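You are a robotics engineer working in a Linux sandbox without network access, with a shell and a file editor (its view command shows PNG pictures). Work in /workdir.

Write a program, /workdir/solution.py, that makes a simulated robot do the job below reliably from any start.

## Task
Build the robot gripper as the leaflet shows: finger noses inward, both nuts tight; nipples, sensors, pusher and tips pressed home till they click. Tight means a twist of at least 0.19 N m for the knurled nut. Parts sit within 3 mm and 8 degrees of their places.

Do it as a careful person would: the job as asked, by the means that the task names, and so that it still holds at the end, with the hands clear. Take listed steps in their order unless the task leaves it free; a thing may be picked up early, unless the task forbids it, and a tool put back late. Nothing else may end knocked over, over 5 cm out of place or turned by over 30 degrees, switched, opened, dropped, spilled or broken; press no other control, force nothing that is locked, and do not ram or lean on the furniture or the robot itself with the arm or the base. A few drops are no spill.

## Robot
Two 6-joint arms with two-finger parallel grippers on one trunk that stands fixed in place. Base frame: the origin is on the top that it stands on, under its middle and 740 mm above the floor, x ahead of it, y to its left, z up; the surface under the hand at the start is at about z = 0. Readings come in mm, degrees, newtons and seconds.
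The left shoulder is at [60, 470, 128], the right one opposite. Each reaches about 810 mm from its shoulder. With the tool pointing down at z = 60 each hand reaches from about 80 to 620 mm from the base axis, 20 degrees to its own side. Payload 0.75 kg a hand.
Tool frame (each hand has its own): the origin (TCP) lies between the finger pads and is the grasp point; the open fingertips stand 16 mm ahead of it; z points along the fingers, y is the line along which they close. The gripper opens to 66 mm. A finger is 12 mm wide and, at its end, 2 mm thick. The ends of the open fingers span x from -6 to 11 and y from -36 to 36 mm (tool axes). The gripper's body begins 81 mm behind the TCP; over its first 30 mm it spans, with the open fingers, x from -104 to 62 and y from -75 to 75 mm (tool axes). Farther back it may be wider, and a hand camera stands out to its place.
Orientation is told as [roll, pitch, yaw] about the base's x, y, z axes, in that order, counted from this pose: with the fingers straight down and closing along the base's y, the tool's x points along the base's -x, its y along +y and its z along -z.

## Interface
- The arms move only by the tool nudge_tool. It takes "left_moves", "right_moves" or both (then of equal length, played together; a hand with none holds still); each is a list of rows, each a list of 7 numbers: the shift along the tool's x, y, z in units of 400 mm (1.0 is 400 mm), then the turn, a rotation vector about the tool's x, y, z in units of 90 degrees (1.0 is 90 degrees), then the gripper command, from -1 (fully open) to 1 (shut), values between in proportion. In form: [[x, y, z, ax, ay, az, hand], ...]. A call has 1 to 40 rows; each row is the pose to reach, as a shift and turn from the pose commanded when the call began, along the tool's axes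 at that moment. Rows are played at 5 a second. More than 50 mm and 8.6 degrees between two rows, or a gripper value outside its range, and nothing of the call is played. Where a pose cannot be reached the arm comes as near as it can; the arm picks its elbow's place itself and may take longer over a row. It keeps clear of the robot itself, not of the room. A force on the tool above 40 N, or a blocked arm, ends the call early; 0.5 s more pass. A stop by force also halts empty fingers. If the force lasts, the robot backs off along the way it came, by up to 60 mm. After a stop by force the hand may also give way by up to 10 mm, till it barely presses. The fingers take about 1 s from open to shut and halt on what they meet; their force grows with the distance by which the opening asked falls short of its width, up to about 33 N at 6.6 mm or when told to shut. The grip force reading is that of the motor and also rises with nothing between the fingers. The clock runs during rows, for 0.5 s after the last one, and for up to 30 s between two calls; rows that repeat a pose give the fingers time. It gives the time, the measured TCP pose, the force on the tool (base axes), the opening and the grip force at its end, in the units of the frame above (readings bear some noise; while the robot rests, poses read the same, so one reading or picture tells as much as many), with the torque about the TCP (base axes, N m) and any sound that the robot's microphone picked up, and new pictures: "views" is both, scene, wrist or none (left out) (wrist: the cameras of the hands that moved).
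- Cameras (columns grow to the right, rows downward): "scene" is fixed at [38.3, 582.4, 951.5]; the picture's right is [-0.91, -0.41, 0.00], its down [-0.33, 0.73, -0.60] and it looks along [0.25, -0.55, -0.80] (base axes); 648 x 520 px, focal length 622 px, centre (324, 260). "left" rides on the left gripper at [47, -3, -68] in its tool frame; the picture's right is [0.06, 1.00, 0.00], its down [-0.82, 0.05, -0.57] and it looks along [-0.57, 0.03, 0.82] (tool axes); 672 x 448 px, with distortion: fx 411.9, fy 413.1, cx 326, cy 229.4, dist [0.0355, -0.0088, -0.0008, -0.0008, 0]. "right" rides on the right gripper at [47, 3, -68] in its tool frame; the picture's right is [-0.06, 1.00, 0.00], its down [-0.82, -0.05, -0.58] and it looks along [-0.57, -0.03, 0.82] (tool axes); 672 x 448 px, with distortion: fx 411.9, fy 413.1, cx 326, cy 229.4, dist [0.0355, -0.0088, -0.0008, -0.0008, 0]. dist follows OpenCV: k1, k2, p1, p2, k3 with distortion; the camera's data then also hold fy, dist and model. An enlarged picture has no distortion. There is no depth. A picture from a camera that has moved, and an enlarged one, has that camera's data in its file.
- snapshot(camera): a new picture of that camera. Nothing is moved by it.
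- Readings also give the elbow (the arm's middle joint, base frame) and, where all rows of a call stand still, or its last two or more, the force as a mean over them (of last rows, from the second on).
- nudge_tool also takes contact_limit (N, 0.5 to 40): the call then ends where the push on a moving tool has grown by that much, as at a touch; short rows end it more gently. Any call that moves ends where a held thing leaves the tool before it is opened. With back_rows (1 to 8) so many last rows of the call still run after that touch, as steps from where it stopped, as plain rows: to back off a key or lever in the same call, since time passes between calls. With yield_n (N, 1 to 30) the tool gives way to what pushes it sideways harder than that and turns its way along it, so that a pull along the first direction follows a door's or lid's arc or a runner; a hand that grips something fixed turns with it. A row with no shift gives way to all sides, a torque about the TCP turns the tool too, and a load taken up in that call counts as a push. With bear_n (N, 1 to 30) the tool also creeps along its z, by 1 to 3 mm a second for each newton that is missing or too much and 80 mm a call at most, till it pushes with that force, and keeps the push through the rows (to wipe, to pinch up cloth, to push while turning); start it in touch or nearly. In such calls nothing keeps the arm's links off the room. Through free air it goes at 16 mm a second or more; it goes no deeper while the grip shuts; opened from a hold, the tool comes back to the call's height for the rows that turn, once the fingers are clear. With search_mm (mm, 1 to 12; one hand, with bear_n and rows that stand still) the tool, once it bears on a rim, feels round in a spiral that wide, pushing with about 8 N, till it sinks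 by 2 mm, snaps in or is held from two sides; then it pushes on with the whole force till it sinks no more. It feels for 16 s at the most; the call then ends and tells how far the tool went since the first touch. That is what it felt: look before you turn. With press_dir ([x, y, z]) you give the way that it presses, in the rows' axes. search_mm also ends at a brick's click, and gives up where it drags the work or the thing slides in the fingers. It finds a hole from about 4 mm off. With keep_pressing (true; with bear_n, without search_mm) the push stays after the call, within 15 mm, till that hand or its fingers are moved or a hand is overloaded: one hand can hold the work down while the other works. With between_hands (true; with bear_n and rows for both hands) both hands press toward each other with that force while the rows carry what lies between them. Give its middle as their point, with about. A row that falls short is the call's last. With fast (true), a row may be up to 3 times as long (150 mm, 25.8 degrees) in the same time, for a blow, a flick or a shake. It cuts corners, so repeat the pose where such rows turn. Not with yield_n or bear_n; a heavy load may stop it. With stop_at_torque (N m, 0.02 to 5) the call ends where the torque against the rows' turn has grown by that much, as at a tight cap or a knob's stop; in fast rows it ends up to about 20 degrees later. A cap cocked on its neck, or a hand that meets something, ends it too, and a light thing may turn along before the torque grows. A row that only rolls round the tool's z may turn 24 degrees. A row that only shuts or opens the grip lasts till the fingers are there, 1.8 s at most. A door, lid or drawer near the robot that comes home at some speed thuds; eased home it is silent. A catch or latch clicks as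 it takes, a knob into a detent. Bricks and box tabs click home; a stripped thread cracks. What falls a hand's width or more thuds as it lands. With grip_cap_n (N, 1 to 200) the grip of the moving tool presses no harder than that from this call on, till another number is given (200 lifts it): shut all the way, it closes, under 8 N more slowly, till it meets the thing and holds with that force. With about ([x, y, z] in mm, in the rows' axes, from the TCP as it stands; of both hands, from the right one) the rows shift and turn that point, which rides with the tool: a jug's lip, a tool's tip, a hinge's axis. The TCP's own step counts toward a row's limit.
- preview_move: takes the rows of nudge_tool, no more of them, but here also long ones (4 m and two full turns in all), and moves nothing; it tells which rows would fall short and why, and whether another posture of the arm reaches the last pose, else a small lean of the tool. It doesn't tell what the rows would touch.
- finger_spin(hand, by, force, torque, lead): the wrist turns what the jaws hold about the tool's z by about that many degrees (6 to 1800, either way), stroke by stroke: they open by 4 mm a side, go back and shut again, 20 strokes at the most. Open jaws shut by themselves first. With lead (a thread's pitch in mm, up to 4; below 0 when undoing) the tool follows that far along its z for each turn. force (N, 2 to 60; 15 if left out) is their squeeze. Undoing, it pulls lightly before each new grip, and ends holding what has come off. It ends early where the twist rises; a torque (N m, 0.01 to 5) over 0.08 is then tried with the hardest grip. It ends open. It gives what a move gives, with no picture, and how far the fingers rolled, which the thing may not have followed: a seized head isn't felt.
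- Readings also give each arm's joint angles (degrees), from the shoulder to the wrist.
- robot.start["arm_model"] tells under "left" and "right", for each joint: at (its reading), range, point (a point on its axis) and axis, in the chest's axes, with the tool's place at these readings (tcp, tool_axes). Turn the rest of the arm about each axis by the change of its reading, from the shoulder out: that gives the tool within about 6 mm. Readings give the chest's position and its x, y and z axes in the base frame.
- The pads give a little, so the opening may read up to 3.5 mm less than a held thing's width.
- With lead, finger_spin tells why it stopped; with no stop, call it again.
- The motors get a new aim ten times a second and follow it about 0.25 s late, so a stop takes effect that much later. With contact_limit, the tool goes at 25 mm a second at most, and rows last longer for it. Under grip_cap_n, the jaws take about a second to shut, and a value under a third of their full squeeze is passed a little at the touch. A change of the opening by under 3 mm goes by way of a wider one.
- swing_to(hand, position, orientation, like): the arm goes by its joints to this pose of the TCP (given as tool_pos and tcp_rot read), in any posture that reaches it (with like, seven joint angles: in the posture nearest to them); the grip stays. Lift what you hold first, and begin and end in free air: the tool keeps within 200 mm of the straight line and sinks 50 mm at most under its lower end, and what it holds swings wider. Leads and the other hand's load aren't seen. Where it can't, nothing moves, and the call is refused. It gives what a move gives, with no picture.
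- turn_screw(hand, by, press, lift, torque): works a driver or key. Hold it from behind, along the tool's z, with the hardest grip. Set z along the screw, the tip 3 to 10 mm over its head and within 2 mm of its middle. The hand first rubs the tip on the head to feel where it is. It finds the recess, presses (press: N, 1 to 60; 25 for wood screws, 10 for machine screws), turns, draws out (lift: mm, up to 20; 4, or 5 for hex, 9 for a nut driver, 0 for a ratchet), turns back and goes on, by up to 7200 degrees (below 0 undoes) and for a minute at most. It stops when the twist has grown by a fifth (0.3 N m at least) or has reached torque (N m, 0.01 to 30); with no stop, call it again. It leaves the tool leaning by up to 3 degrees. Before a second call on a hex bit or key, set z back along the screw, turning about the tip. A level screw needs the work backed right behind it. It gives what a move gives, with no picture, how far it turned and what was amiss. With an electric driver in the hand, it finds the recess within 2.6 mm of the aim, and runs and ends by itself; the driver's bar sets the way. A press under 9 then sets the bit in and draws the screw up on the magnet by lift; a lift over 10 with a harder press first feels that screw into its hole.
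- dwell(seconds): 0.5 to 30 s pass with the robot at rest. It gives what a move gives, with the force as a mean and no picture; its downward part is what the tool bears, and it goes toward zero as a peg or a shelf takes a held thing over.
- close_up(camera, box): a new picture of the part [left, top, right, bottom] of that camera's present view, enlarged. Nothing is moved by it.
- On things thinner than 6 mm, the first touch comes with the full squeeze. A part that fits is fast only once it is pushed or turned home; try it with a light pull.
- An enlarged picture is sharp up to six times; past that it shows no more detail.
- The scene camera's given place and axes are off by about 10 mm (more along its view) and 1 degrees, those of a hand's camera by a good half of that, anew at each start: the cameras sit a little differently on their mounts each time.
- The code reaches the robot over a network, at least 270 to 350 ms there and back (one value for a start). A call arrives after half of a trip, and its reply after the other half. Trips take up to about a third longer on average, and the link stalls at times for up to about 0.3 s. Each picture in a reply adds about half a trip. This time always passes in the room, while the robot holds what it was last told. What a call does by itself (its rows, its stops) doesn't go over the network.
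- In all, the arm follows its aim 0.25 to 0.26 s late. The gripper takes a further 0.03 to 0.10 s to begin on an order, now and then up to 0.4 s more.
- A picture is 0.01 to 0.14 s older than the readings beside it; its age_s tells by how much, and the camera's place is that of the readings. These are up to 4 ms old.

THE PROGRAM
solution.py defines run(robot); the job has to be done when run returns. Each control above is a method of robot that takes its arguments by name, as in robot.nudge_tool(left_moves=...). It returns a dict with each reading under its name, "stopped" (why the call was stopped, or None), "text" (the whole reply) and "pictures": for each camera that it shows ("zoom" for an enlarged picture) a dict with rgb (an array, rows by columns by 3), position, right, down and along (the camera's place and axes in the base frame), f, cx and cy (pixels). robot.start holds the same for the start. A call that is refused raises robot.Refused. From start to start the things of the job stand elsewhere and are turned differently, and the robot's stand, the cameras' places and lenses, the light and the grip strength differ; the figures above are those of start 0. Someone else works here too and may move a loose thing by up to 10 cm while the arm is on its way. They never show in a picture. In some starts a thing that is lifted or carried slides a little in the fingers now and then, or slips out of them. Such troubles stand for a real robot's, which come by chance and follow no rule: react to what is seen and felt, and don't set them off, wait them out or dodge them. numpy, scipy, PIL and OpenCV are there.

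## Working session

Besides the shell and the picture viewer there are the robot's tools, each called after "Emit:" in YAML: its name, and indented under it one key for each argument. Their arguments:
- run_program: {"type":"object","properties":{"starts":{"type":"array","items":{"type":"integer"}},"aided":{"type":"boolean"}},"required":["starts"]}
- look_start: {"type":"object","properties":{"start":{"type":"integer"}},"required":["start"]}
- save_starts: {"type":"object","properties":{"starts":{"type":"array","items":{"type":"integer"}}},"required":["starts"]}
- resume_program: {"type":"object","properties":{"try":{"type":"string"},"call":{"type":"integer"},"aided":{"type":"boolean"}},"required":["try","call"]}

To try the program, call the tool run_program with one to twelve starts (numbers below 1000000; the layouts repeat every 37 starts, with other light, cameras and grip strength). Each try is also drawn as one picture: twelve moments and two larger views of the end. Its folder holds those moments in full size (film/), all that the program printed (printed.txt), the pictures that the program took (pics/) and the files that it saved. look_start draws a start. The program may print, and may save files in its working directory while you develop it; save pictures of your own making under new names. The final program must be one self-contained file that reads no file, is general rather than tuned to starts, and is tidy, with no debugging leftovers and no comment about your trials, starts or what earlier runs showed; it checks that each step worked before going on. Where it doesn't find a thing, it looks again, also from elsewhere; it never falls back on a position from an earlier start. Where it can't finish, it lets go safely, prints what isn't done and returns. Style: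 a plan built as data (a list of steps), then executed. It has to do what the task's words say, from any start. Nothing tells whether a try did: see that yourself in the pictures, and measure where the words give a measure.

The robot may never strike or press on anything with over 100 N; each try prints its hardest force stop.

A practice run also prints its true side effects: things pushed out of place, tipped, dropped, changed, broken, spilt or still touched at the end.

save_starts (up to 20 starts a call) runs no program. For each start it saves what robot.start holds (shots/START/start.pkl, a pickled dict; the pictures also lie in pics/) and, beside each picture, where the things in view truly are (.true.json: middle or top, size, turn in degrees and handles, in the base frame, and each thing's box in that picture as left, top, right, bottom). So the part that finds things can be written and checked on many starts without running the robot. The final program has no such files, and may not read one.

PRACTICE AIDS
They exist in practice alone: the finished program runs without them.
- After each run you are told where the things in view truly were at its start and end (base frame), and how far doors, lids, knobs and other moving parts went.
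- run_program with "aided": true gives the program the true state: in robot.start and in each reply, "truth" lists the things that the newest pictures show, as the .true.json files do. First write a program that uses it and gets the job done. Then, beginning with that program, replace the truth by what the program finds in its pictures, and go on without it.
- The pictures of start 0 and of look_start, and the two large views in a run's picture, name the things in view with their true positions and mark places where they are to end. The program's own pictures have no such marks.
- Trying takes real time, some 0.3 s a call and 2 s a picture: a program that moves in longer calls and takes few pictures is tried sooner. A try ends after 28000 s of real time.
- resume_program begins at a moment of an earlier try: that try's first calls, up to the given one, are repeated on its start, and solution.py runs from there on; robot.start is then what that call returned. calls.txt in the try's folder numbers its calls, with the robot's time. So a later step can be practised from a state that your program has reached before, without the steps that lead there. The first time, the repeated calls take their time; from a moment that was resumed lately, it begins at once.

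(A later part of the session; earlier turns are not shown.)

```bash
cd /workdir && cat src/c_view.py src/d_kin.py
```

```text
# ---------------------------------------------------------------- pictures

class Picture:
    """One picture with its lens; all points are in the camera's frame."""

    def __init__(self, data):
        self.focal = np.array([data["f"], data.get("fy", data["f"])], float)
        self.centre = np.array([data["cx"], data["cy"]], float) - 0.5
        self.dist = np.array(data.get("dist", np.zeros(5)), float)
        self.rgb = np.asarray(data["rgb"])
        self.size = np.array(self.rgb.shape[1::-1])
        self.smooth = cv2.GaussianBlur(self.rgb.astype(np.float32), (0, 0), 0.7)
        steps = length(self.smooth[::3, 2:] - self.smooth[::3, :-2]) / 2
        self.grain = float(np.median(steps)) + 0.35
        self.blocked = np.zeros(self.rgb.shape[:2], bool)
        self._ridges = {}

    def _bend(self, flat):
        k1, k2, p1, p2 = self.dist[:4]
        x, y = flat[..., 0], flat[..., 1]
        r2 = np.minimum(x * x + y * y, 1.5)
        radial = k1 * r2 + k2 * r2 * r2
        return np.stack([x * radial + 2 * p1 * x * y + p2 * (r2 + 2 * x * x),
                         y * radial + 2 * p2 * x * y + p1 * (r2 + 2 * y * y)], -1)

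    def project(self, points):
        flat = points[..., :2] / np.maximum(points[..., 2:], 1.0)
        return (flat + self._bend(flat.clip(-1.2, 1.2))) * self.focal + self.centre

    def rays(self, pixels):
        bent = (np.asarray(pixels, float) - self.centre) / self.focal
        flat = bent - self._bend(bent - self._bend(bent))
        return np.concatenate([flat, np.ones(flat.shape[:-1] + (1,))], -1)

    def shows(self, pixels, margin=3):
        inside = ((pixels >= margin) & (pixels <= self.size - 1 - margin)).all(-1)
        cells = np.clip(pixels.round().astype(int), 0, self.size - 1)
        return inside & ~self.blocked[cells[..., 1], cells[..., 0]]

    def sample(self, pixels, image=None):
        pixels = pixels.astype(np.float32)
        return cv2.remap(self.smooth if image is None else image, pixels[..., 0], pixels[..., 1],
                         cv2.INTER_LINEAR, borderMode=cv2.BORDER_REPLICATE)

    def cover(self, placed, grow=0):
        """Which pixels the (shape, frame) pairs cover."""
        mask = np.zeros(self.rgb.shape[:2], np.uint8)
        for shape, frame in placed:
            for solid in shape.solids:
                seen = apply(frame, solid)
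                if seen[:, 2].max() > 5:
                    corners = self.project(seen).clip(-3e4, 3e4).round().astype(np.int32)
                    cv2.fillConvexPoly(mask, cv2.convexHull(corners), 1)
        brush = cv2.getStructuringElement(cv2.MORPH_ELLIPSE, (2 * abs(grow) + 1,) * 2)
        return (cv2.dilate if grow > 0 else cv2.erode)(mask, brush) > 0

    def outline(self, shape, frame, others=(), gap=4.0):
        """The shape's visible edge points (own frame), their pixels and their normals there."""
        distance = max(length(apply(frame, shape.middle)), 60)
        points, ways = shape.edges(inverse(frame)[:3, 3], gap * distance / self.focal[0])
        seen = apply(frame, points)
        pixels = self.project(seen)
        along = self.project(seen + 0.1 * ways @ frame[:3, :3].T) - pixels
        keep = self.shows(pixels) & (seen[:, 2] > 15)
        keep &= length(along) > 0.02 * self.focal[0] / np.maximum(seen[:, 2], 15)
        for other, other_frame in others:
            if keep.any():
                back = inverse(other_frame)
                keep[keep] = ~other.hides(apply(back, seen[keep]), back[:3, 3])
        return points[keep], pixels[keep], unit(along[keep])[:, ::-1] * (1, -1)

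    def find_edges(self, pixels, normals, reach):
        """For each pixel: how far along its normal the likeliest edge lies, and how clear it is."""
        if not len(pixels):
            return np.zeros(0), np.zeros(0)
        steps = np.arange(-np.ceil(reach) - 2, np.ceil(reach) + 2.1, 0.5)
        line = pixels[:, None] + steps[:, None] * normals[:, None]
        aside = normals[:, None, ::-1] * (1.3, -1.3)
        profile = (self.sample(line - aside) + self.sample(line) + self.sample(line + aside)) / 3
        slope = length(profile[:, 4:] - profile[:, :-4] + profile[:, 3:-1] - profile[:, 1:-3]) / 3
        before, middle, after, steps = slope[:, :-2], slope[:, 1:-1], slope[:, 2:], steps[3:-3]
        clear = np.maximum(middle / self.grain - 1.0, 0)
        clear = np.where((middle >= before) & (middle > after), clear / (clear + 2.0), 0)
        best = (clear * np.exp(-(steps / reach) ** 2)).argmax(1)
        pick = np.arange(len(pixels)), best
        bend = np.minimum(before[pick] - 2 * middle[pick] + after[pick], -1e-6)
        fine = np.clip(0.25 * (before[pick] - after[pick]) / bend, -0.3, 0.3)
        return steps[best] + fine, clear[pick]

    @cached_property
    def gradient(self):
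        """How sharp an edge each pixel lies on (in grains), and the angle of its normal."""
        dx = cv2.Sobel(self.smooth, -1, 1, 0, scale=1 / 8)
        dy = cv2.Sobel(self.smooth, -1, 0, 1, scale=1 / 8)
        broad = np.hypot(*(length(cv2.GaussianBlur(d, (0, 0), 4)) for d in (dx, dy)))
        even = cv2.GaussianBlur((dx * dx - dy * dy).sum(2), (0, 0), 0.8)
        odd = cv2.GaussianBlur(2 * (dx * dy).sum(2), (0, 0), 0.8)
        return (np.hypot(even, odd) ** 0.5 - broad) / self.grain, np.arctan2(odd, even) / 2

    def ridges(self, scale):
        """For eight directions, a shrunken map of where an edge of that direction is near."""
        if scale not in self._ridges:
            strength, angle = self.gradient
            clear = np.maximum(strength - 0.8, 0) * ~self.blocked
            clear = clear / (clear + 1.0)
            maps = []
            for index in range(8):
                layer = clear * np.maximum(np.cos(2 * angle - np.float32(index * np.pi / 4)), 0) ** 2
                layer = cv2.GaussianBlur(layer, (0, 0), 0.7)
                layer = cv2.dilate(layer, np.ones((2 * scale - 1,) * 2))[::scale, ::scale]
                maps.append(cv2.GaussianBlur(layer, (0, 0), 0.7))
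            maps = np.array(maps)
            self._ridges[scale] = maps - 0.5 * np.roll(maps, 4, 0)
        return self._ridges[scale]

    def likely_shifts(self, shape, frame, radius, scale=1, others=(), count=3):
        """The best (score, pixel shift) pairs for laying the shape's edges on the picture's."""
        _, pixels, normals = self.outline(shape, frame, others, 2.0 + scale)
        if len(pixels) < 8:
            return []
        skip = len(pixels) // 250 + 1
        pixels, normals = pixels[::skip], normals[::skip]
        span = int(min(radius, 200) / scale) + 1
        cells = (pixels / scale).round().astype(int)
        low, high = cells.min(0) - span, cells.max(0) + span + 1
        maps = self.ridges(scale)
        window = np.zeros((8, *(high - low)[::-1]), np.float32)
        part = maps[:, max(low[1], 0):high[1], max(low[0], 0):high[0]]
        left, top = np.maximum(-low, 0)
        window[:, top:top + part.shape[1], left:left + part.shape[2]] = part
        layers = (np.arctan2(normals[:, 1], normals[:, 0]) * 8 / np.pi).round().astype(int) % 8
        side = 2 * span + 1
        score = sum(window[layer, y:y + side, x:x + side]
                    for layer, (x, y) in zip(layers, cells - span - low)) / len(cells)
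        rows, columns = np.nonzero(score >= cv2.dilate(score, np.ones((5, 5))))
        order = np.argsort(-score[rows, columns])[:count]
        return [(float(score[rows[i], columns[i]]), scale * (np.array([columns[i], rows[i]]) - span))
                for i in order]

    def swung(self, frame, point, shift):
        """The frame turned about the camera so that its point moves by so many pixels."""
        seen = apply(frame, point)
        pixel = self.project(seen).clip(0, self.size)
        return pose(rotation=turn_onto(unit(self.rays(pixel)), unit(self.rays(pixel + shift)))) @ frame

    def match(self, shape, frame, reach, others=(), gap=4.0):
        points, pixels, normals = self.outline(shape, frame, others, gap)
        offsets, clear = self.find_edges(pixels, normals, reach)
        return Match(self, frame, points, pixels + offsets[:, None] * normals, normals, clear)

    def fit(self, shape, frame, slack, reaches=(6, 4, 2.5, 1.5), others=(), anchor=None):
        """Lays the shape on the picture's edges; slack is the covariance of the anchor."""
        anchor = frame if anchor is None else anchor
        hold = np.linalg.inv(slack)
        for reach in reaches:
            match = self.match(shape, frame, reach, others)
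            if len(match.points) < 6:
                break
            for _ in range(3):
                stiffness, pull = match.equations(frame, reach)
                frame = nudged(frame, np.linalg.solve(
                    stiffness + hold, pull - hold @ twist_between(anchor, frame)))
        return self.match(shape, frame, 1.5, others)

    def seek(self, shape, frame, slack, others=(), yaws=None, tries=2):
        """The best match of the shape within three deviations of where it is expected."""
        zoom = self.focal[0] / max(apply(frame, shape.middle)[2], 60)
        radius = 3 * np.sqrt(np.linalg.eigvalsh(slack[:3, :3])[-1]) * zoom
        scale = int(np.clip(min(radius / 12, shape.radius * zoom / 20), 1, 4))
        step = np.degrees((2 + 2 * scale) / (shape.radius * zoom))
        span = min(2.5 * np.sqrt(slack[5, 5]), 180) if yaws is None else yaws / 2
        count = round(span / step) if shape.lines else 0
        guesses = []
        for yaw in np.arange(-count, count + 1) * step:
            turned = frame @ flat_pose(0, 0, 0, yaw)
            guesses += [(score, turned, shift)
                        for score, shift in self.likely_shifts(shape, turned, radius, scale, others, 2)]
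        best = self.fit(shape, frame, slack, (3, 2, 1.5), others)
        for _, turned, shift in sorted(guesses, key=lambda guess: -guess[0])[:tries]:
            reaches = (12, 8, 5, 3, 2, 1.5)[4 - scale:]
            match = self.fit(shape, self.swung(turned, shape.middle, shift), slack, reaches, others, turned)
            best = max(best, match, key=lambda option: option.evidence)
        return best


@dataclass
class Match:
    """Edge points of a shape laid at a frame, each paired with an edge of the picture."""
    picture: Picture
    frame: np.ndarray
    points: np.ndarray
    found: np.ndarray
    normals: np.ndarray
    clear: np.ndarray

    def errors(self, frame):
        pixels = self.picture.project(apply(frame, self.points))
        return ((self.found - pixels) * self.normals).sum(1)

    def equations(self, frame, reach):
        """Normal equations for a twist of the shape along its own axes."""
        seen = apply(frame, self.points)
        across = self.normals * self.picture.focal / seen[:, 2:]
        push = np.c_[across, -(across * seen[:, :2]).sum(1) / seen[:, 2]] @ frame[:3, :3]
        slopes = np.c_[push, np.cross(self.points, push) * RAD]
        errors = self.errors(frame)
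        scatter = 0.2 + 0.25 * reach
        weights = self.clear / (1 + (errors / scatter) ** 2) ** 1.5 / (1.5 * scatter) ** 2
        return slopes.T @ (slopes * weights[:, None]), slopes.T @ (weights * errors)

    def sighting(self):
        """The frame that the picture alone tells, and how firmly it tells each of six ways."""
        stiffness, pull = self.equations(self.frame, 1.5)
        return nudged(self.frame, np.linalg.solve(stiffness + 0.1 * np.eye(6), pull)), stiffness

    @cached_property
    def quality(self):
        """The share of the expected edges that the picture bears out."""
        if len(self.points) < 6:
            return 0.0
        near = np.exp(-0.5 * (self.errors(self.frame) / 0.9) ** 2)
        return float(np.mean(np.minimum(self.clear / 0.35, 1) * near))

    @property
    def evidence(self):
        return (self.quality - 0.4) * np.sqrt(len(self.points))


# ---------------------------------------------------------------- arm kinematics

TOOL_DOWN = np.diag([-1.0, 1.0, -1.0])
UPPER_ARM = np.array([59.55, 0.0, 300.0])
FOREARM = 300.0
HAND = 199.7
JOINT_AXES = np.array([(0, 0, 1), (0, 1, 0), (0, 1, 0), (0, 0, 1), (0, 1, 0), (0, 0, 1)], float)
LINKS = np.array([(0, 0, 0), UPPER_ARM, (0, 0, FOREARM), (0, 0, 0), (0, 0, 0), (0, 0, HAND)])
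JOINT_LOW = np.array([-150, -90, 22, -100, 12, -171])
JOINT_HIGH = np.array([150, 67, 168, 100, 122, 171])


def tool_rotation(yaw, lean=0.0):
    """The tool pointing down, its camera looking along yaw, its fingers leaning that way."""
    return turn((0, 0, yaw)) @ turn((0, -lean, 0)) @ TOOL_DOWN


class Chain:
    """The six joints of one arm."""

    def __init__(self, shoulder):
        self.shoulder = np.asarray(shoulder, float)

    def walk(self, joints):
        """The tool's pose, and a point on each joint's axis with that axis."""
        rotation, point, points, axes = np.eye(3), self.shoulder, [], []
        for angle, axis, link in zip(joints, JOINT_AXES, LINKS):
            points.append(point)
            axes.append(rotation @ axis)
            rotation = rotation @ turn(axis * angle)
            point = point + rotation @ link
        return pose(point, rotation), np.array(points), np.array(axes)

    def tool(self, joints):
        return self.walk(joints)[0]

    def levers(self, joints):
        """Each joint's torque (N m) for a force of one newton on the tool, by base axis."""
        tool, points, axes = self.walk(joints)
        return np.cross(axes, tool[:3, 3] - points) / 1000

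    def joints(self, tool):
        """The elbow-up posture for a pose; beyond reach, the arm stretched toward it."""
        wrist = tool[:3, 3] - HAND * tool[:3, 2] - self.shoulder
        upper, bend = length(UPPER_ARM), np.arctan2(UPPER_ARM[0], UPPER_ARM[2])
        elbow = np.arccos(np.clip((wrist @ wrist - upper ** 2 - FOREARM ** 2)
                                  / (2 * upper * FOREARM), -1, 1))
        lift = (np.arctan2(length(wrist[:2]), wrist[2])
                - np.arctan2(FOREARM * np.sin(elbow), upper + FOREARM * np.cos(elbow)))
        arm = np.degrees([np.arctan2(wrist[1], wrist[0]), lift - bend, elbow + bend])
        rest = turn((0, -arm[1] - arm[2], 0)) @ turn((0, 0, -arm[0])) @ tool[:3, :3]
        return np.r_[arm, np.degrees([np.arctan2(rest[1, 2], rest[0, 2]),
                                      np.arccos(np.clip(rest[2, 2], -1, 1)),
                                      np.arctan2(rest[2, 1], -rest[2, 0])])]

    def weight(self, joints):
        """The torque (N m) that the arm's own weight puts on each joint."""
        tool, points, axes = self.walk(joints)
        torques = np.zeros(6)
        for centre, mass, carriers in (((points[1] + points[2]) / 2, 0.8, 2),
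                                       ((points[2] + points[3]) / 2, 0.7, 3),
                                       (points[3] + 90 * tool[:3, 2], 0.9, 6)):
            torques[:carriers] -= np.cross(axes, centre - points)[:carriers, 2] * mass * 9.81e-3
        return torques


def jaws_shape(opening):
    """The gripper's fingers in the tool's frame, with the edges that outline them to the camera."""
    blade = np.array([(-25.7, 6.6, -50), (-1.9, -0.08, 15.47), (8.11, -0.08, 15.47),
                      (8.11, 1.53, 15.47), (14.15, 15.12, -15), (21.1, 30.7, -50),
                      (-1.9, 1.53, 15.47), (-25.7, 30.7, -50), (21.1, 6.6, -50)])
    root = np.array([(x, y, z) for x, z in ((16, -30), (26, -46), (-20, -30), (26, -55))
                     for y in (12, 70)])
    shape = Shape()
    for side in (1, -1):
        corners = (blade + (0, opening / 2, 0)) * (1, side, 1)
        shape.lines += zip(corners[:4], corners[1:5])
        shape.solid(corners).solid((root + (0, opening / 2, 0)) * (1, side, 1))
    return shape


class TrueChain(Chain):
    """An arm with the errors that its readings do not show.

    These are six joint offsets, the give of four joints under weight, the sideways offset of the
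    last joint, and the twist of the camera on its mount.
    """

    DOUBTS = np.r_[[3.0] * 6, 0.1, 0.2, 0.3, 0.3, 1.5, 1.5, 4, 5, 7, 0.5, 0.5, 0.5]

    def __init__(self, shoulder, mount):
        super().__init__(shoulder)
        self.given_mount = mount
        self.errors = np.zeros(len(self.DOUBTS))

    @property
    def mount(self):
        return nudged(self.given_mount, self.errors[12:])

    def _bent(self, joints):
        return self.errors[:6] + np.r_[0, self.errors[6:10], 0] * self.weight(joints)

    def _offset(self, roll):
        return turn((0, 0, -roll)) @ np.r_[self.errors[10:12], 0]

    def true_tool(self, joints):
        """Where the tool is at these readings."""
        true = joints + self._bent(joints)
        return self.tool(true) @ pose(self._offset(true[5]))

    def readings_for(self, tool):
        """What the joints read when the tool truly is at this pose."""
        true = self.joints(tool @ pose(-self._offset(self.joints(tool)[5])))
        return true - self._bent(true - self._bent(true - self._bent(true)))

    def camera(self, joints):
        return self.true_tool(joints) @ self.mount

    def camera_slopes(self, joints):
        """The camera's twist for one unit of each error."""
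        true = joints + self._bent(joints)
        _, points, axes = self.walk(true)
        turns = carry(self.camera(joints)) @ np.c_[np.cross(points, axes) * RAD, axes].T
        aside = carry(flat_pose(0, 0, 0, true[5]) @ self.mount)[:, :2]
        return np.c_[turns, (turns * self.weight(joints))[:, 1:5], aside, np.eye(6)]
```

```bash
cd /workdir && cat src/e_world.py src/g_survey.py
```

```text
# ---------------------------------------------------------------- the map of the table

JITTER = spread(0.3, 0.3, 0.3, 0.1, 0.1, 0.1)
FLAT = [0, 1, 5]


@dataclass(eq=False)
class Thing:
    kind: str
    place: np.ndarray

    @property
    def shape(self):
        return SHAPES[self.kind]

    @property
    def spot(self):
        return self.place[:2, 3]

    def distances(self, points):
        return self.shape.distances(apply(inverse(self.place), points))


class Shot(Picture):
    """A picture of a hand camera, with the readings that go with it."""

    def __init__(self, data, chain, joints, opening):
        super().__init__(data)
        self.chain, self.joints = chain, joints
        self.jaws = jaws_shape(opening)
        self.blocked = self.cover([(self.jaws, inverse(chain.mount))], 5)
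        self.sightings = {}
        self.refresh()

    def refresh(self):
        self.camera = self.chain.camera(self.joints)
        self.slopes = self.chain.camera_slopes(self.joints)

    def frame(self, thing):
        return inverse(self.camera) @ thing.place

    def ground(self, pixels, height=0.0):
        """Where the pixels' rays come down to this height."""
        rays = self.rays(pixels) @ self.camera[:3, :3].T
        return self.camera[:3, 3] + rays * (height - self.camera[2, 3]) / np.minimum(rays[..., 2:], -0.05)

    def share(self, thing):
        """How much of the thing lies in the free part of the picture."""
        seen = apply(self.frame(thing), thing.shape.creases(4.0)[:, :3])
        return float(np.mean(self.shows(self.project(seen)) & (seen[:, 2] > 15)))

    def before(self, thing, things):
        """The (shape, frame) pairs of the things that may hide some of this one."""
        ray = apply(self.frame(thing), thing.shape.middle)
        others = [(other.shape, self.frame(other)) for other in things if other is not thing]
        return [(shape, frame) for shape, frame in others
                if length(np.cross(unit(ray), apply(frame, shape.middle))) < shape.radius + thing.shape.radius]

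    @cached_property
    def grey(self):
        """The colour of the bare table."""
        return np.median(self.smooth[::4, ::4][~self.blocked[::4, ::4]], 0)

    def coloured_like(self, kind, mask):
        """The share of the masked pixels that have the colour of this kind of thing."""
        logs = np.log((self.smooth[mask] + 8) / (self.grey + 8))
        tint = np.array(TINTS.get(kind, (0, 0)))
        alike = length(logs[:, :2] - logs[:, 1:] - tint) < 0.15 + 0.35 * length(tint)
        if kind in ("cover", "rack", "pusher"):
            alike &= logs[:, 1] > -0.1 if kind == "pusher" else logs[:, 1] < -0.2
        return alike.sum() / max(len(alike), 1)

    def blobs(self, things, gap):
        """The clusters of edges on the table that none of the things explains."""
        busy = (self.gradient[0] > 2.0) & ~self.blocked
        busy &= ~self.cover([(thing.shape, self.frame(thing)) for thing in things], 5)
        _, labels, stats, _ = cv2.connectedComponentsWithStats(busy.astype(np.uint8))
        busy &= stats[labels, cv2.CC_STAT_AREA] > 10
        brush = cv2.getStructuringElement(cv2.MORPH_ELLIPSE, (gap, gap))
        count, labels = cv2.connectedComponents(cv2.dilate(busy.astype(np.uint8), brush))
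        for label in range(1, count):
            mask = busy & (labels == label)
            pixels = np.argwhere(mask)[:, ::-1]
            points = self.ground(pixels, 15)
            slant = length(points - self.camera[:3, 3]) / self.camera[2, 3]
            usable = (slant < 1.75) & (abs(points[:, 0] - 320) < 400) & (abs(points[:, 1]) < 600)
            if usable.sum() > 40:
                spot, radius = cv2.minEnclosingCircle(points[usable, :2].astype(np.float32))
                whole = self.shows(np.argwhere(labels == label)[:, ::-1], 1).all()
                yield Blob(self, mask, np.array(spot), radius, slant.mean() + (not whole))


@dataclass
class Blob:
    shot: Shot
    mask: np.ndarray
    spot: np.ndarray
    radius: float
    awkwardness: float


class Map:
    """The places of the things and the errors of the arms, fitted to all sightings together."""

    def __init__(self, chains):
        self.chains = list(chains)
        self.things, self.shots, self.jaw_sightings = [], [], []
        self.fixtures = [Thing("trunk", pose())]
        self.fixtures += [Thing("mount", flat_pose(*chain.shoulder[:2])) for chain in self.chains]
        self.adjust()

    def columns(self):
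        sizes = [len(chain.errors) for chain in self.chains] + [3] * len(self.things)
        blocks = np.split(np.arange(sum(sizes)), np.cumsum(sizes)[:-1])
        return dict(zip(self.chains + self.things, blocks)), sum(sizes)

    def adjust(self, rounds=2):
        self.index, size = self.columns()
        for _ in range(rounds):
            stiffness, pull = np.eye(size) / 30 ** 2, np.zeros(size)
            for columns, slopes, weights, errors in self._terms():
                stiffness[np.ix_(columns, columns)] += slopes.T @ weights @ slopes
                pull[columns] += slopes.T @ weights @ errors
            self.covariance = np.linalg.inv(stiffness)
            step = self.covariance @ pull
            for chain in self.chains:
                chain.errors = chain.errors + step[self.index[chain]]
            for thing in self.things:
                x, y, yaw = step[self.index[thing]]
                thing.place = thing.place @ flat_pose(x, y, 0, yaw)
            for shot in self.shots:
                shot.refresh()

    def _terms(self):
        for chain in self.chains:
            yield self.index[chain], np.eye(len(chain.errors)), np.diag(chain.DOUBTS ** -2), -chain.errors
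        for chain, frame, weights in self.jaw_sightings:
            yield (self.index[chain][12:], -carry(inverse(chain.mount)), weights,
                   twist_between(inverse(chain.mount), frame))
        for shot in self.shots:
            if shot.sightings:
                yield self._shot_term(shot)

    def _shot_term(self, shot):
        things = list(shot.sightings)
        by_camera = np.vstack([-carry(shot.frame(thing)) for thing in things])
        errors = [twist_between(shot.frame(thing), shot.sightings[thing][0]) for thing in things]
        trust = [shot.sightings[thing][1] for thing in things]
        weights = block_diag(*trust)
        for _ in range(3):
            gain = np.linalg.solve(by_camera.T @ weights @ by_camera + np.linalg.inv(JITTER), by_camera.T @ weights)
            rests = errors - (by_camera @ gain @ np.ravel(errors)).reshape(-1, 6)
            reduced = weights - weights @ by_camera @ gain
            weights = block_diag(*(own / (1 + rest @ own @ rest / 30) for own, rest in zip(trust, rests)))
        columns = np.concatenate([self.index[item] for item in [shot.chain] + things])
        slopes = np.c_[by_camera @ shot.slopes, np.kron(np.eye(len(things)), np.eye(6)[:, FLAT])]
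        return columns, slopes, reduced, np.ravel(errors)

    def slack(self, shot, thing, shift=0.5, yaw=0.5):
        """The covariance of where the thing is expected in the shot, if it may be so far off."""
        by_camera = -carry(shot.frame(thing))
        columns, slopes = self.index[shot.chain], by_camera @ shot.slopes
        if thing in self.index:
            columns, slopes = np.r_[columns, self.index[thing]], np.c_[slopes, np.eye(6)[:, FLAT]]
        return (slopes @ self.covariance[np.ix_(columns, columns)] @ slopes.T
                + by_camera @ JITTER @ by_camera.T + spread(shift, shift, 0.1, 0.05, 0.05, yaw))

    def see_jaws(self, data, chain, opening):
        """Finds from the fingers' outline how the camera sits on its mount."""
        picture, shape = Picture(data), jaws_shape(opening)
        anchor = inverse(chain.mount)
        slack = carry(anchor) @ spread(*chain.DOUBTS[12:]) @ carry(anchor).T
        fits = []
        for depth in range(-15, 16, 5):
            frame = shifted(anchor, (0, 0, depth))
            for _, shift in picture.likely_shifts(shape, frame, 70, 3, count=1):
                moved = shifted(frame, np.r_[shift * frame[2, 3] / picture.focal, 0])
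                fits.append(picture.fit(shape, moved, slack, (14, 10, 6, 4, 2.5, 1.5), anchor=anchor))
        best = max(fits, key=lambda match: match.quality)
        if best.quality > 0.5:
            self.jaw_sightings.append((chain, *best.sighting()))
            self.adjust()
        return best.quality

    def sight(self, shot, thing):
        """Looks for the thing where the map expects it, and notes it if it shows well."""
        shot.sightings.pop(thing, None)
        if shot.share(thing) > (0.3 if thing.kind in LARGE else 0.7):
            found = shot.seek(thing.shape, shot.frame(thing), self.slack(shot, thing, 1, 1), shot.before(thing, self.things + self.fixtures))
            if found.quality > 0.6:
                shot.sightings[thing] = found.sighting()

    def missing(self, counts):
        kinds = [thing.kind for thing in self.things]
        return [kind for kind, count in counts.items() if kinds.count(kind) < count]

    def guess(self, blob, kind):
        """The best match of this kind of thing to the blob, or None if it is no such thing."""
        shot, shape = blob.shot, SHAPES[kind]
        if blob.radius < 0.35 * shape.radius or shot.coloured_like(kind, blob.mask) < 0.03:
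            return None
        trial = Thing(kind, flat_pose(*blob.spot))
        slack = self.slack(shot, trial, min(abs(blob.radius - shape.radius), 90) / 3 + 3, 10)
        others = shot.before(trial, self.things + self.fixtures)
        match = shot.seek(shape, shot.frame(trial), slack, others, SYMMETRY.get(kind, 0), 4)
        trial.place = shot.camera @ match.frame
        colour = shot.coloured_like(kind, shot.cover([(shape, match.frame)], -1) & ~shot.blocked)
        shown = shot.share(trial) * len(match.points) / (len(shot.outline(shape, match.frame)[0]) + 1)
        on_blob = length(trial.spot - blob.spot) < blob.radius + 5
        if match.quality > (0.7 if kind in LARGE else 0.55) and colour > 0.4 and shown > 0.65 and on_blob:
            return match
        return None

    def discover_large(self, shot):
        for kind in self.missing(LARGE):
            for blob in shot.blobs(self.things + self.fixtures, 25):
                match = self.guess(blob, kind)
                if match:
                    self.things.append(Thing(kind, levelled(shot.camera @ match.frame)))
                    shot.sightings[self.things[-1]] = match.sighting()
                    self.adjust()
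                    break

    def identify(self, blob, kinds, shots):
        """The thing that explains the blob best, judged in several shots; None if there is none."""
        options = []
        for kind in kinds:
            match = self.guess(blob, kind)
            if match:
                thing = Thing(kind, levelled(blob.shot.camera @ match.frame))
                views = [shot for shot in shots if shot is not blob.shot and shot.share(thing) > 0.9]
                views.sort(key=lambda shot: length(shot.camera[:2, 3] - thing.spot))
                matches = [match] + [
                    shot.seek(thing.shape, shot.frame(thing), self.slack(shot, thing, 1, 2),
                              shot.before(thing, self.things + self.fixtures)) for shot in views[:3]]
                matches = [view for view in matches if view is match or len(view.points) > 10]
                options.append((np.mean([view.evidence for view in matches]),
                                np.mean([view.quality for view in matches]), thing))
        LOG.append((blob.spot.round(), round(blob.radius), [(o[2].kind, round(float(o[0]), 1), round(float(o[1]), 2)) for o in options]))
        options = [option for option in options if option[1] > 0.58]
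        return max(options, key=lambda option: option[0])[2] if options else None

    def discover_small(self, shots):
        blobs = [blob for shot in shots for blob in shot.blobs(self.things + self.fixtures, 9)]
        for blob in sorted(blobs, key=lambda blob: blob.awkwardness + blob.radius / 100):
            if self.missing(SMALL) and blob.radius < 70 and self.is_free(blob.spot):
                thing = self.identify(blob, SMALL, shots)
                if thing and self.is_free(thing.spot):
                    self.things.append(thing)

    def study(self):
        """Finds the large things, which calibrate the arms, and then the small ones."""
        leaflet = self.things[0]
        for shot in self.shots * 2:
            for thing in self.things[1:]:
                if thing not in shot.sightings:
                    self.sight(shot, thing)
            self.adjust(2 if shot.sightings else 1)
            self.discover_large(shot)
        views = sorted(self.shots, key=lambda shot: -shot.share(leaflet))[:7]
        twists = [twist_between(shot.frame(leaflet), shot.seek(
            leaflet.shape, shot.frame(leaflet), spread(8, 8, 0.5, 0.1, 0.1, 1.5)).frame) for shot in views]
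        leaflet.place = levelled(nudged(leaflet.place, np.median(twists, 0)))
        for _ in range(3):
            self.discover_small(self.shots)
        for shot, thing in itertools.product(self.shots, self.things[1:]):
            self.sight(shot, thing)
        self.adjust(3)

    def is_free(self, spot):
        point = np.array([[*spot, 5.0]])
        return all(thing.distances(point)[0] > 8 for thing in self.things + self.fixtures)

    def find_leaflet(self, data):
        picture, shape = Picture(data), SHAPES["leaflet"]
        axes = Rotation.from_matrix(np.transpose([data["right"], data["down"], data["along"]]))
        camera = pose(data["position"], axes.as_matrix())
        best = max((picture.seek(shape, inverse(camera) @ flat_pose(x, y), spread(25, 25, 10, 1, 1, 4))
                    for x in (470, 560, 650) for y in (-200, -100, 0, 100, 200, 300)),
                   key=lambda match: match.evidence)
        place = camera @ best.frame
        ray = place[:3, 3] - camera[:3, 3]
        return Thing("leaflet", levelled(shifted(place, -ray * place[2, 3] / ray[2]))), best.quality
LOG=[]

SURVEY = [(180, 15, 0, -15), (300, -5, 30, -15), (360, 5, 0, 0), (360, 25, -30, -15), (420, 35, 30, -15),
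          (420, 35, -30, -15), (440, 48, -60, 10), (420, 55, -30, -15), (300, 45, -150, -15),
          (300, 65, 0, 0), (470, 65, 120, -15), (360, 65, 150, -15), (300, 45, 120, -15),
          (240, 35, 150, -15)]
PARKED = (200, 0)


def survey(robot, arms):
    table = Map(arm.chain for arm in arms)
    for arm in arms:
        arm.swing(arm.polar(*PARKED))
    table.things.append(table.find_leaflet(robot.snapshot(camera="scene")["pictures"]["scene"])[0])
    for arm in arms:
        table.see_jaws(robot.snapshot(camera=arm.side)["pictures"][arm.side], arm.chain, arm.opening)
        for view in SURVEY:
            arm.swing(arm.polar(*view))
            table.shots.append(arm.look())
        arm.swing(arm.polar(*PARKED))
    table.study()
    return table
```

```bash
cd /workdir && cat src/f_arm.py src/h_plan.py
```

```text
# ---------------------------------------------------------------- moving an arm

TRAVEL_HEIGHT = 200.0
SAG = np.array([0.0, 0.15, 0.145, 1.0, 1.0, 1.0])  # degrees for one N m of the arm's own weight
GIVE = 0.47  # degrees that a joint yields to one N m more
FT=[0.7]
ROW_UNITS = np.array([400, 400, 400, 90, 90, 90])
WIDEST = 66.0


class Mishap(Exception):
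    """Something did not go as planned; the step has to be taken up again."""


def camera_pose(data):
    axes = Rotation.from_matrix(np.transpose([data["right"], data["down"], data["along"]]))
    return pose(data["position"], axes.as_matrix())


class Arm:
    """One arm, told in true poses; it allows for the sag and the friction of its joints."""

    def __init__(self, robot, side):
        self.robot, self.side = robot, side
        self.sign = 1 if side == "left" else -1
        mount = inverse(self._read_tool(robot.start)) @ camera_pose(robot.start["pictures"][side])
        self.chain = TrueChain((60, 470 * self.sign, 128), mount)
        self.asked = WIDEST
        self.ways = np.zeros(6)
        self.heard = ""
        self.load = 0.0
        self.note(robot.start)

    def _read_tool(self, reply):
        rotation = Rotation.from_euler("xyz", reply[self.side + "_tcp_rot"], degrees=True)
        return pose(reply[self.side + "_tool_pos"], rotation.as_matrix() @ TOOL_DOWN)

    def note(self, reply):
        """Takes in the readings of a reply."""
        self.joints = self.chain.joints(self._read_tool(reply))
        self.opening = reply[self.side + "_opening"]
        self.reply = reply
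        self.feel_friction()
        self.heard += reply.get("heard", "")
        return reply

    @property
    def tool(self):
        return self.chain.true_tool(self.joints)

    def polar(self, radius, bearing, yaw=0.0, lean=0.0, height=235.0):
        """A pose told from the shoulder, with angles counted toward the other arm."""
        place = self.chain.shoulder + turn((0, 0, -self.sign * bearing)) @ (radius, 0, 0)
        return pose((*place[:2], height), tool_rotation(-self.sign * (bearing + yaw), lean))

    def bearing(self, spot):
        return np.degrees(np.arctan2(*(spot[:2] - self.chain.shoulder[:2])[::-1]))

    def margin(self, tool):
        """How many degrees the tightest joint has to spare at this pose."""
        joints = self.chain.readings_for(tool)
        return min((joints - JOINT_LOW).min(), (JOINT_HIGH - joints).min())

    def band(self, joints):
        """How far friction keeps each joint behind its aim."""
        return np.array([0.3, 0.17 + 0.083 * abs(self.chain.weight(joints)[1]), 0.45, 0.1, 0.06, 0.25])

    def lead(self, joints):
        """How far the aim has to be ahead of joints that go on the way they last moved."""
        borne = -self.load * self.chain.levers(joints)[:, 2]
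        return self.band(joints) * self.ways - SAG * self.chain.weight(joints) - GIVE * borne

    def feel_friction(self, trust=FT):
        """Reads from the force where in their friction bands the shoulder and the elbow stand."""
        _, points, axes = self.chain.walk(self.joints)
        force = np.array(self.reply[self.side + "_wrist_force"]) + self.load * UP
        band = self.band(self.joints)[1:3]
        off = -GIVE * np.cross(axes[1:3], points[3] - points[1:3]) @ force / 1000 - band * self.ways[1:3]
        self.ways[1:3] += off / band * off ** 2 / (off ** 2 + trust[0] ** 2)

    def swing(self, tool):
        joints = self.chain.readings_for(tool)
        self.ways = np.sign(joints - self.joints)
        aim = joints + self.lead(joints)
        goal = self.chain.tool(aim)
        like = np.insert(aim * (-self.sign, 1, 1, -self.sign, 1, -self.sign), 2, 0)
        return self.note(self.robot.swing_to(
            hand=self.side, position=goal[:3, 3].tolist(), like=like.tolist(),
            orientation=Rotation.from_matrix(goal[:3, :3] @ TOOL_DOWN).as_euler("xyz", degrees=True).tolist()))

    def _send(self, twists, **options):
        grip = float(np.clip(1 - 2 * self.asked / WIDEST, -1, 1))
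        rows = [(twist / ROW_UNITS).tolist() + [grip] for twist in twists[:40]]
        return self.note(self.robot.nudge_tool(**{self.side + "_moves": rows}, **options))

    def play(self, path, **options):
        """Plays a row for each set of joint readings, leading each joint by its sag and friction."""
        start, last, twists = self.chain.tool(self.joints + self.lead(self.joints)), self.joints, [np.zeros(6)]
        for joints in path:
            moving = abs(joints - last) > 0.03
            self.ways = np.where(moving, np.sign(joints - last), self.ways)
            last = np.where(moving, joints, last)
            twist = twist_between(start, self.chain.tool(joints + self.lead(joints)))
            step = twist - twists[-1]
            twists += list(np.linspace(twists[-1], twist, int(max(length(step[:3]) / 48, length(step[3:]) / 8)) + 2)[1:])
        return self._send(twists[1:], **options)

    def roll(self, by, rests=0, **options):
        """Turns the last joint alone, and tells the twist (N m) against it at the end."""
        count = int(abs(by) / 20) + 1
        angles = np.r_[np.arange(1, count + 1) * by / count, [by] * rests]
        self.ways[5] = np.sign(by)
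        return self._send(np.outer(angles, (0, 0, 0, 0, 0, 1)), **options)[self.side + "_ft_torque"][2]

    def line_to(self, tool, step):
        """The readings along a straight way to the pose."""
        start = self.tool
        twist = twist_between(start, tool)
        count = int(max(length(twist[:3]) / step, length(twist[3:]) / 6)) + 1
        return [self.chain.readings_for(nudged(start, twist * (index + 1) / count)) for index in range(count)]

    def glide(self, tool, step=25.0, **options):
        path = self.line_to(tool, step)
        return self.play(path + path[-1:], **options)

    def miss(self, tool, point):
        return apply(tool, point) - apply(self.tool, point)

    def steer(self, tool, point, share=1.0):
        """A short move of the tool's point; the wrist does the work of heavy joints that would turn back."""
        wanted = np.r_[self.miss(tool, point) * (share, share, 1), turn_vector(tool @ inverse(self.tool))]
        if length(wanted[:3]) > 25 or length(wanted[3:]) > 5:
            raise Mishap("the hand does not get there")
        read, points, axes = self.chain.walk(self.joints)
        care = np.array([1, 1, 0.4, 1, 1, 1])
        slopes = (np.c_[np.cross(axes, apply(read, point) - points) * RAD, axes] * care).T
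        onward = np.r_[self.ways[:3].round(), 0, 0, 0]
        best = lsq_linear(slopes, wanted * care, method="bvls",
                          bounds=(np.where(onward > 0, 0, -9), np.where(onward < 0, 0, 9)))
        if best.cost > 0.6:
            best = lsq_linear(slopes, wanted * care, bounds=(-9, 9), method="bvls")
        self.play([self.joints + best.x / 2, self.joints + best.x])

    def set_jaws(self, opening, **options):
        self.asked = opening
        return self.play([self.joints], **options)

    def bear_down(self, force, rows, **options):
        down = -self.tool[2, :3]
        return self.play([self.joints] * rows, bear_n=force, press_dir=down.tolist(), **options)

    def look(self):
        if self.side not in self.reply["pictures"]:
            self.play([self.joints], views="wrist")
        return Shot(self.reply["pictures"][self.side], self.chain, self.joints, self.opening)

    def look_closer(self, pixels):
        """An enlarged shot of the part of the view round these pixels."""
        size = np.array([672.0, 448.0])
        half = size / 2 * np.clip((np.ptp(pixels, axis=0) / size).max() + 0.08, 1 / 4, 1)
        middle = np.clip((pixels.min(0) + pixels.max(0)) / 2, half, size - half)
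        box = np.r_[middle - half, middle + half].round().astype(int).tolist()
        reply = self.robot.close_up(camera=self.side, box=box)
        return Shot(reply["pictures"]["zoom"], self.chain, self.joints, self.opening)

    def above(self, tool, height=TRAVEL_HEIGHT):
        """The pose raised to this height, and drawn in as far as the arm's reach asks."""
        raised = shifted(tool, UP * max(height - tool[2, 3], 0))
        inward = unit((self.chain.shoulder - tool[:3, 3]) * (1, 1, 0))
        while self.chain.joints(raised)[2] < JOINT_LOW[2] + 8:
            raised = shifted(raised, 3 * inward)
        return raised

    def rise(self):
        if self.tool[2, 3] < TRAVEL_HEIGHT - 20:
            self.glide(self.above(self.tool), 35)


# ---------------------------------------------------------------- choosing grasps

PINCH = np.array([2.5, 0.0, 11.5])  # where the pads meet a part, in the tool's frame
HOVER = 40.0


@dataclass(frozen=True)
class Hold:
    """Where a part may be pinched: a point, the width there and the ways the camera may face."""
    point: tuple
    width: float
    yaws: tuple = tuple(range(0, 360, 15))
    pinch: tuple = tuple(PINCH)


HOLDS = {
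    "sensor": [Hold((0, 0, 18), 14)],
    "nipple": [Hold((0, 0, 16.5), 14.9, tuple(range(0, 360, 60)))],
    "ring": [Hold((0, 0, 6), 26)],
    "pin": [Hold((0, 0, 21.5), 8)],
    "housing": [Hold((0, 0, 16), 46, (0, 180))],
    "piston": [Hold((0, 0, 22), 12)],
    "guide": [Hold((0, 0, 8), 46, (0, 180))],
    "slide": [Hold((0, 0, 19), 14, (0, 90, 180, 270))],
    "cover": [Hold((0, 0, 5.8), 46, (0, 180))],
    "pusher": [Hold((0, 0, 7.5), 18)],
    "nut": [Hold((0, 0, 12), 26, pinch=(0, 0, 8.5))],
    "finger": [Hold((0, 0, 24), 24, (0, 180)), Hold((4.35, 0, 35), 32.7, (90, 270))],
    "tip": [Hold((0, 0, 10), 16)],
}


@cache
def hand_shape(opening):
    """All of the hand that may touch something: fingers, camera, body and wrist."""
    shape = Shape()
    for blade in jaws_shape(opening).solids[::2]:
        shape.solid(blade)
    for side in (1, -1):
        shape.prism(rectangle(50, 38, 0, side * (opening / 2 + 27)), -81, -27)
    shape.prism(rectangle(44, 44, 48), -115, -50)
    shape.prism(rectangle(84, 154), -150, -78)
    shape.prism(rectangle(70, 54, -72), -145, -78)
    return shape.prism(rectangle(110, 110), -260, -150)


def gap_between(shape, place, things):
    """The least distance of the shape at this place from any of the things, up to 30."""
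    gap, back, corners = 30.0, inverse(place), apply(place, shape.corners)
    for thing in things:
        middle = apply(thing.place, thing.shape.middle)
        if shape.distances(apply(back, [middle]))[0] - thing.shape.radius < gap:
            edges = apply(back @ thing.place, thing.shape.creases(4.0)[:, :3])
            gap = min(gap, shape.distances(edges).min(), thing.distances(corners).min())
    return gap


@dataclass
class Carry:
    """One move of a part: the arm, the tool's pose in the part's frame, and where the part goes."""
    arm: Arm
    grasp: np.ndarray
    width: float
    goal: np.ndarray
    cost: float


def alike_poses(kind, place):
    """The poses in which the part looks and works the same."""
    return [place @ flat_pose(0, 0, 0, yaw) for yaw in range(0, 360, SYMMETRY.get(kind, 15))]


def grasps(thing, leans):
    """(Tool pose in the thing's frame, width, lean) of each way to take it."""
    for hold, lean in itertools.product(HOLDS[thing.kind], leans):
        for yaw in hold.yaws:
            tool = thing.place @ pose(hold.point, tool_rotation(yaw, lean)) @ pose(-np.array(hold.pinch))
            lowest = apply(tool, hand_shape(0).corners)[:, 2].min()
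            yield inverse(thing.place) @ shifted(tool, UP * max(1.5 - lowest, 0)), hold.width, lean


class Planner:
    """Weighs poses of the hands among a fixed set of obstacles."""

    def __init__(self, obstacles):
        self.obstacles = obstacles
        self.known = {}

    def strain(self, arm, tool, opening, lift):
        """How awkward the pose is; infinite where the arm cannot go there and that much higher."""
        key = arm.side, opening, lift, (tool.round(2) + 0.0).tobytes()
            self.known[key] = np.inf
            if arm.chain.joints(tool)[2] > JOINT_LOW[2]:
                margin = min(arm.margin(tool), arm.margin(shifted(tool, UP * lift)))
                gap = gap_between(hand_shape(opening), tool, self.obstacles) if margin > 0 else 0
                if gap > 1.5:
                    self.known[key] = 15 / (margin + 4) + 8 / gap + abs(arm.chain.joints(tool)[5]) / 300

    def best_carry(self, arms, thing, goals, lift, leans=(0,)):
        best = None
        for arm, (grasp, width, lean) in itertools.product(arms, grasps(thing, leans)):
            start = self.strain(arm, thing.place @ grasp, min(width + 14, WIDEST), HOVER) + abs(lean) / 12
            for goal in goals if start < (best.cost if best else np.inf) else []:
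                cost = start + self.strain(arm, goal @ grasp, width + 8, lift)
                if cost < (best.cost if best else np.inf):
                    best = Carry(arm, grasp, width, goal, cost)
        return best

    def free_spots(self, thing, giver, taker):
        """Bare spots of the table that suit both arms, the best first."""
        grid = np.array([(x, y, 5.0) for x in range(60, 500, 12) for y in range(-420, 421, 12)])
        room = np.min([other.distances(grid) for other in self.obstacles], 0)
        room -= length(thing.shape.corners[:, :2]).max()
        far_giver, far_taker = (length(grid[:, :2] - arm.chain.shoulder[:2]) for arm in (giver, taker))
        score = (np.minimum(room, 45) - 0.5 * np.maximum(far_taker - 520, 0)
                 - 0.2 * np.maximum(far_giver - 540, 0) - 0.02 * length(grid[:, :2] - thing.spot)
                 - 0.5 * np.maximum(170 - length(grid[:, :2]), 0))
        usable = (room > 14) & (far_taker < 580) & (far_giver < 660) & (np.minimum(far_giver, far_taker) > 250)
        while usable.any():
            spot = grid[np.where(usable, score, -np.inf).argmax()]
            usable &= length(grid - spot) > 40
            yield spot[:2]

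    def best_relay(self, arms, thing, goals, lift):
        """The carry to a spot of the table from where the thing can be taken to one of the goals."""
        options = []
        for giver, taker in itertools.product(arms, arms):
            if (length(thing.spot - giver.chain.shoulder[:2]) > 720
                    or length(goals[0][:2, 3] - taker.chain.shoulder[:2]) > 600):
                continue
            found = []
            for spot in itertools.islice(self.free_spots(thing, giver, taker), 10):
                for yaw in range(0, SYMMETRY.get(thing.kind, 15), 30):
                    stop = Thing(thing.kind, flat_pose(*spot, 0, yaw))
                    second = self.best_carry([taker], stop, goals, lift)
                    first = second and self.best_carry(
                        [giver], thing, alike_poses(thing.kind, stop.place), HOVER, (0, 12, 24, 35, -12, -24, -35))
                    if first:
                        found.append(replace(first, cost=first.cost + second.cost))
                if len({tuple(carry.goal[:2, 3]) for carry in found}) >= 3:
                    break
            options += found
        return min(options, key=lambda carry: carry.cost, default=None)
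```

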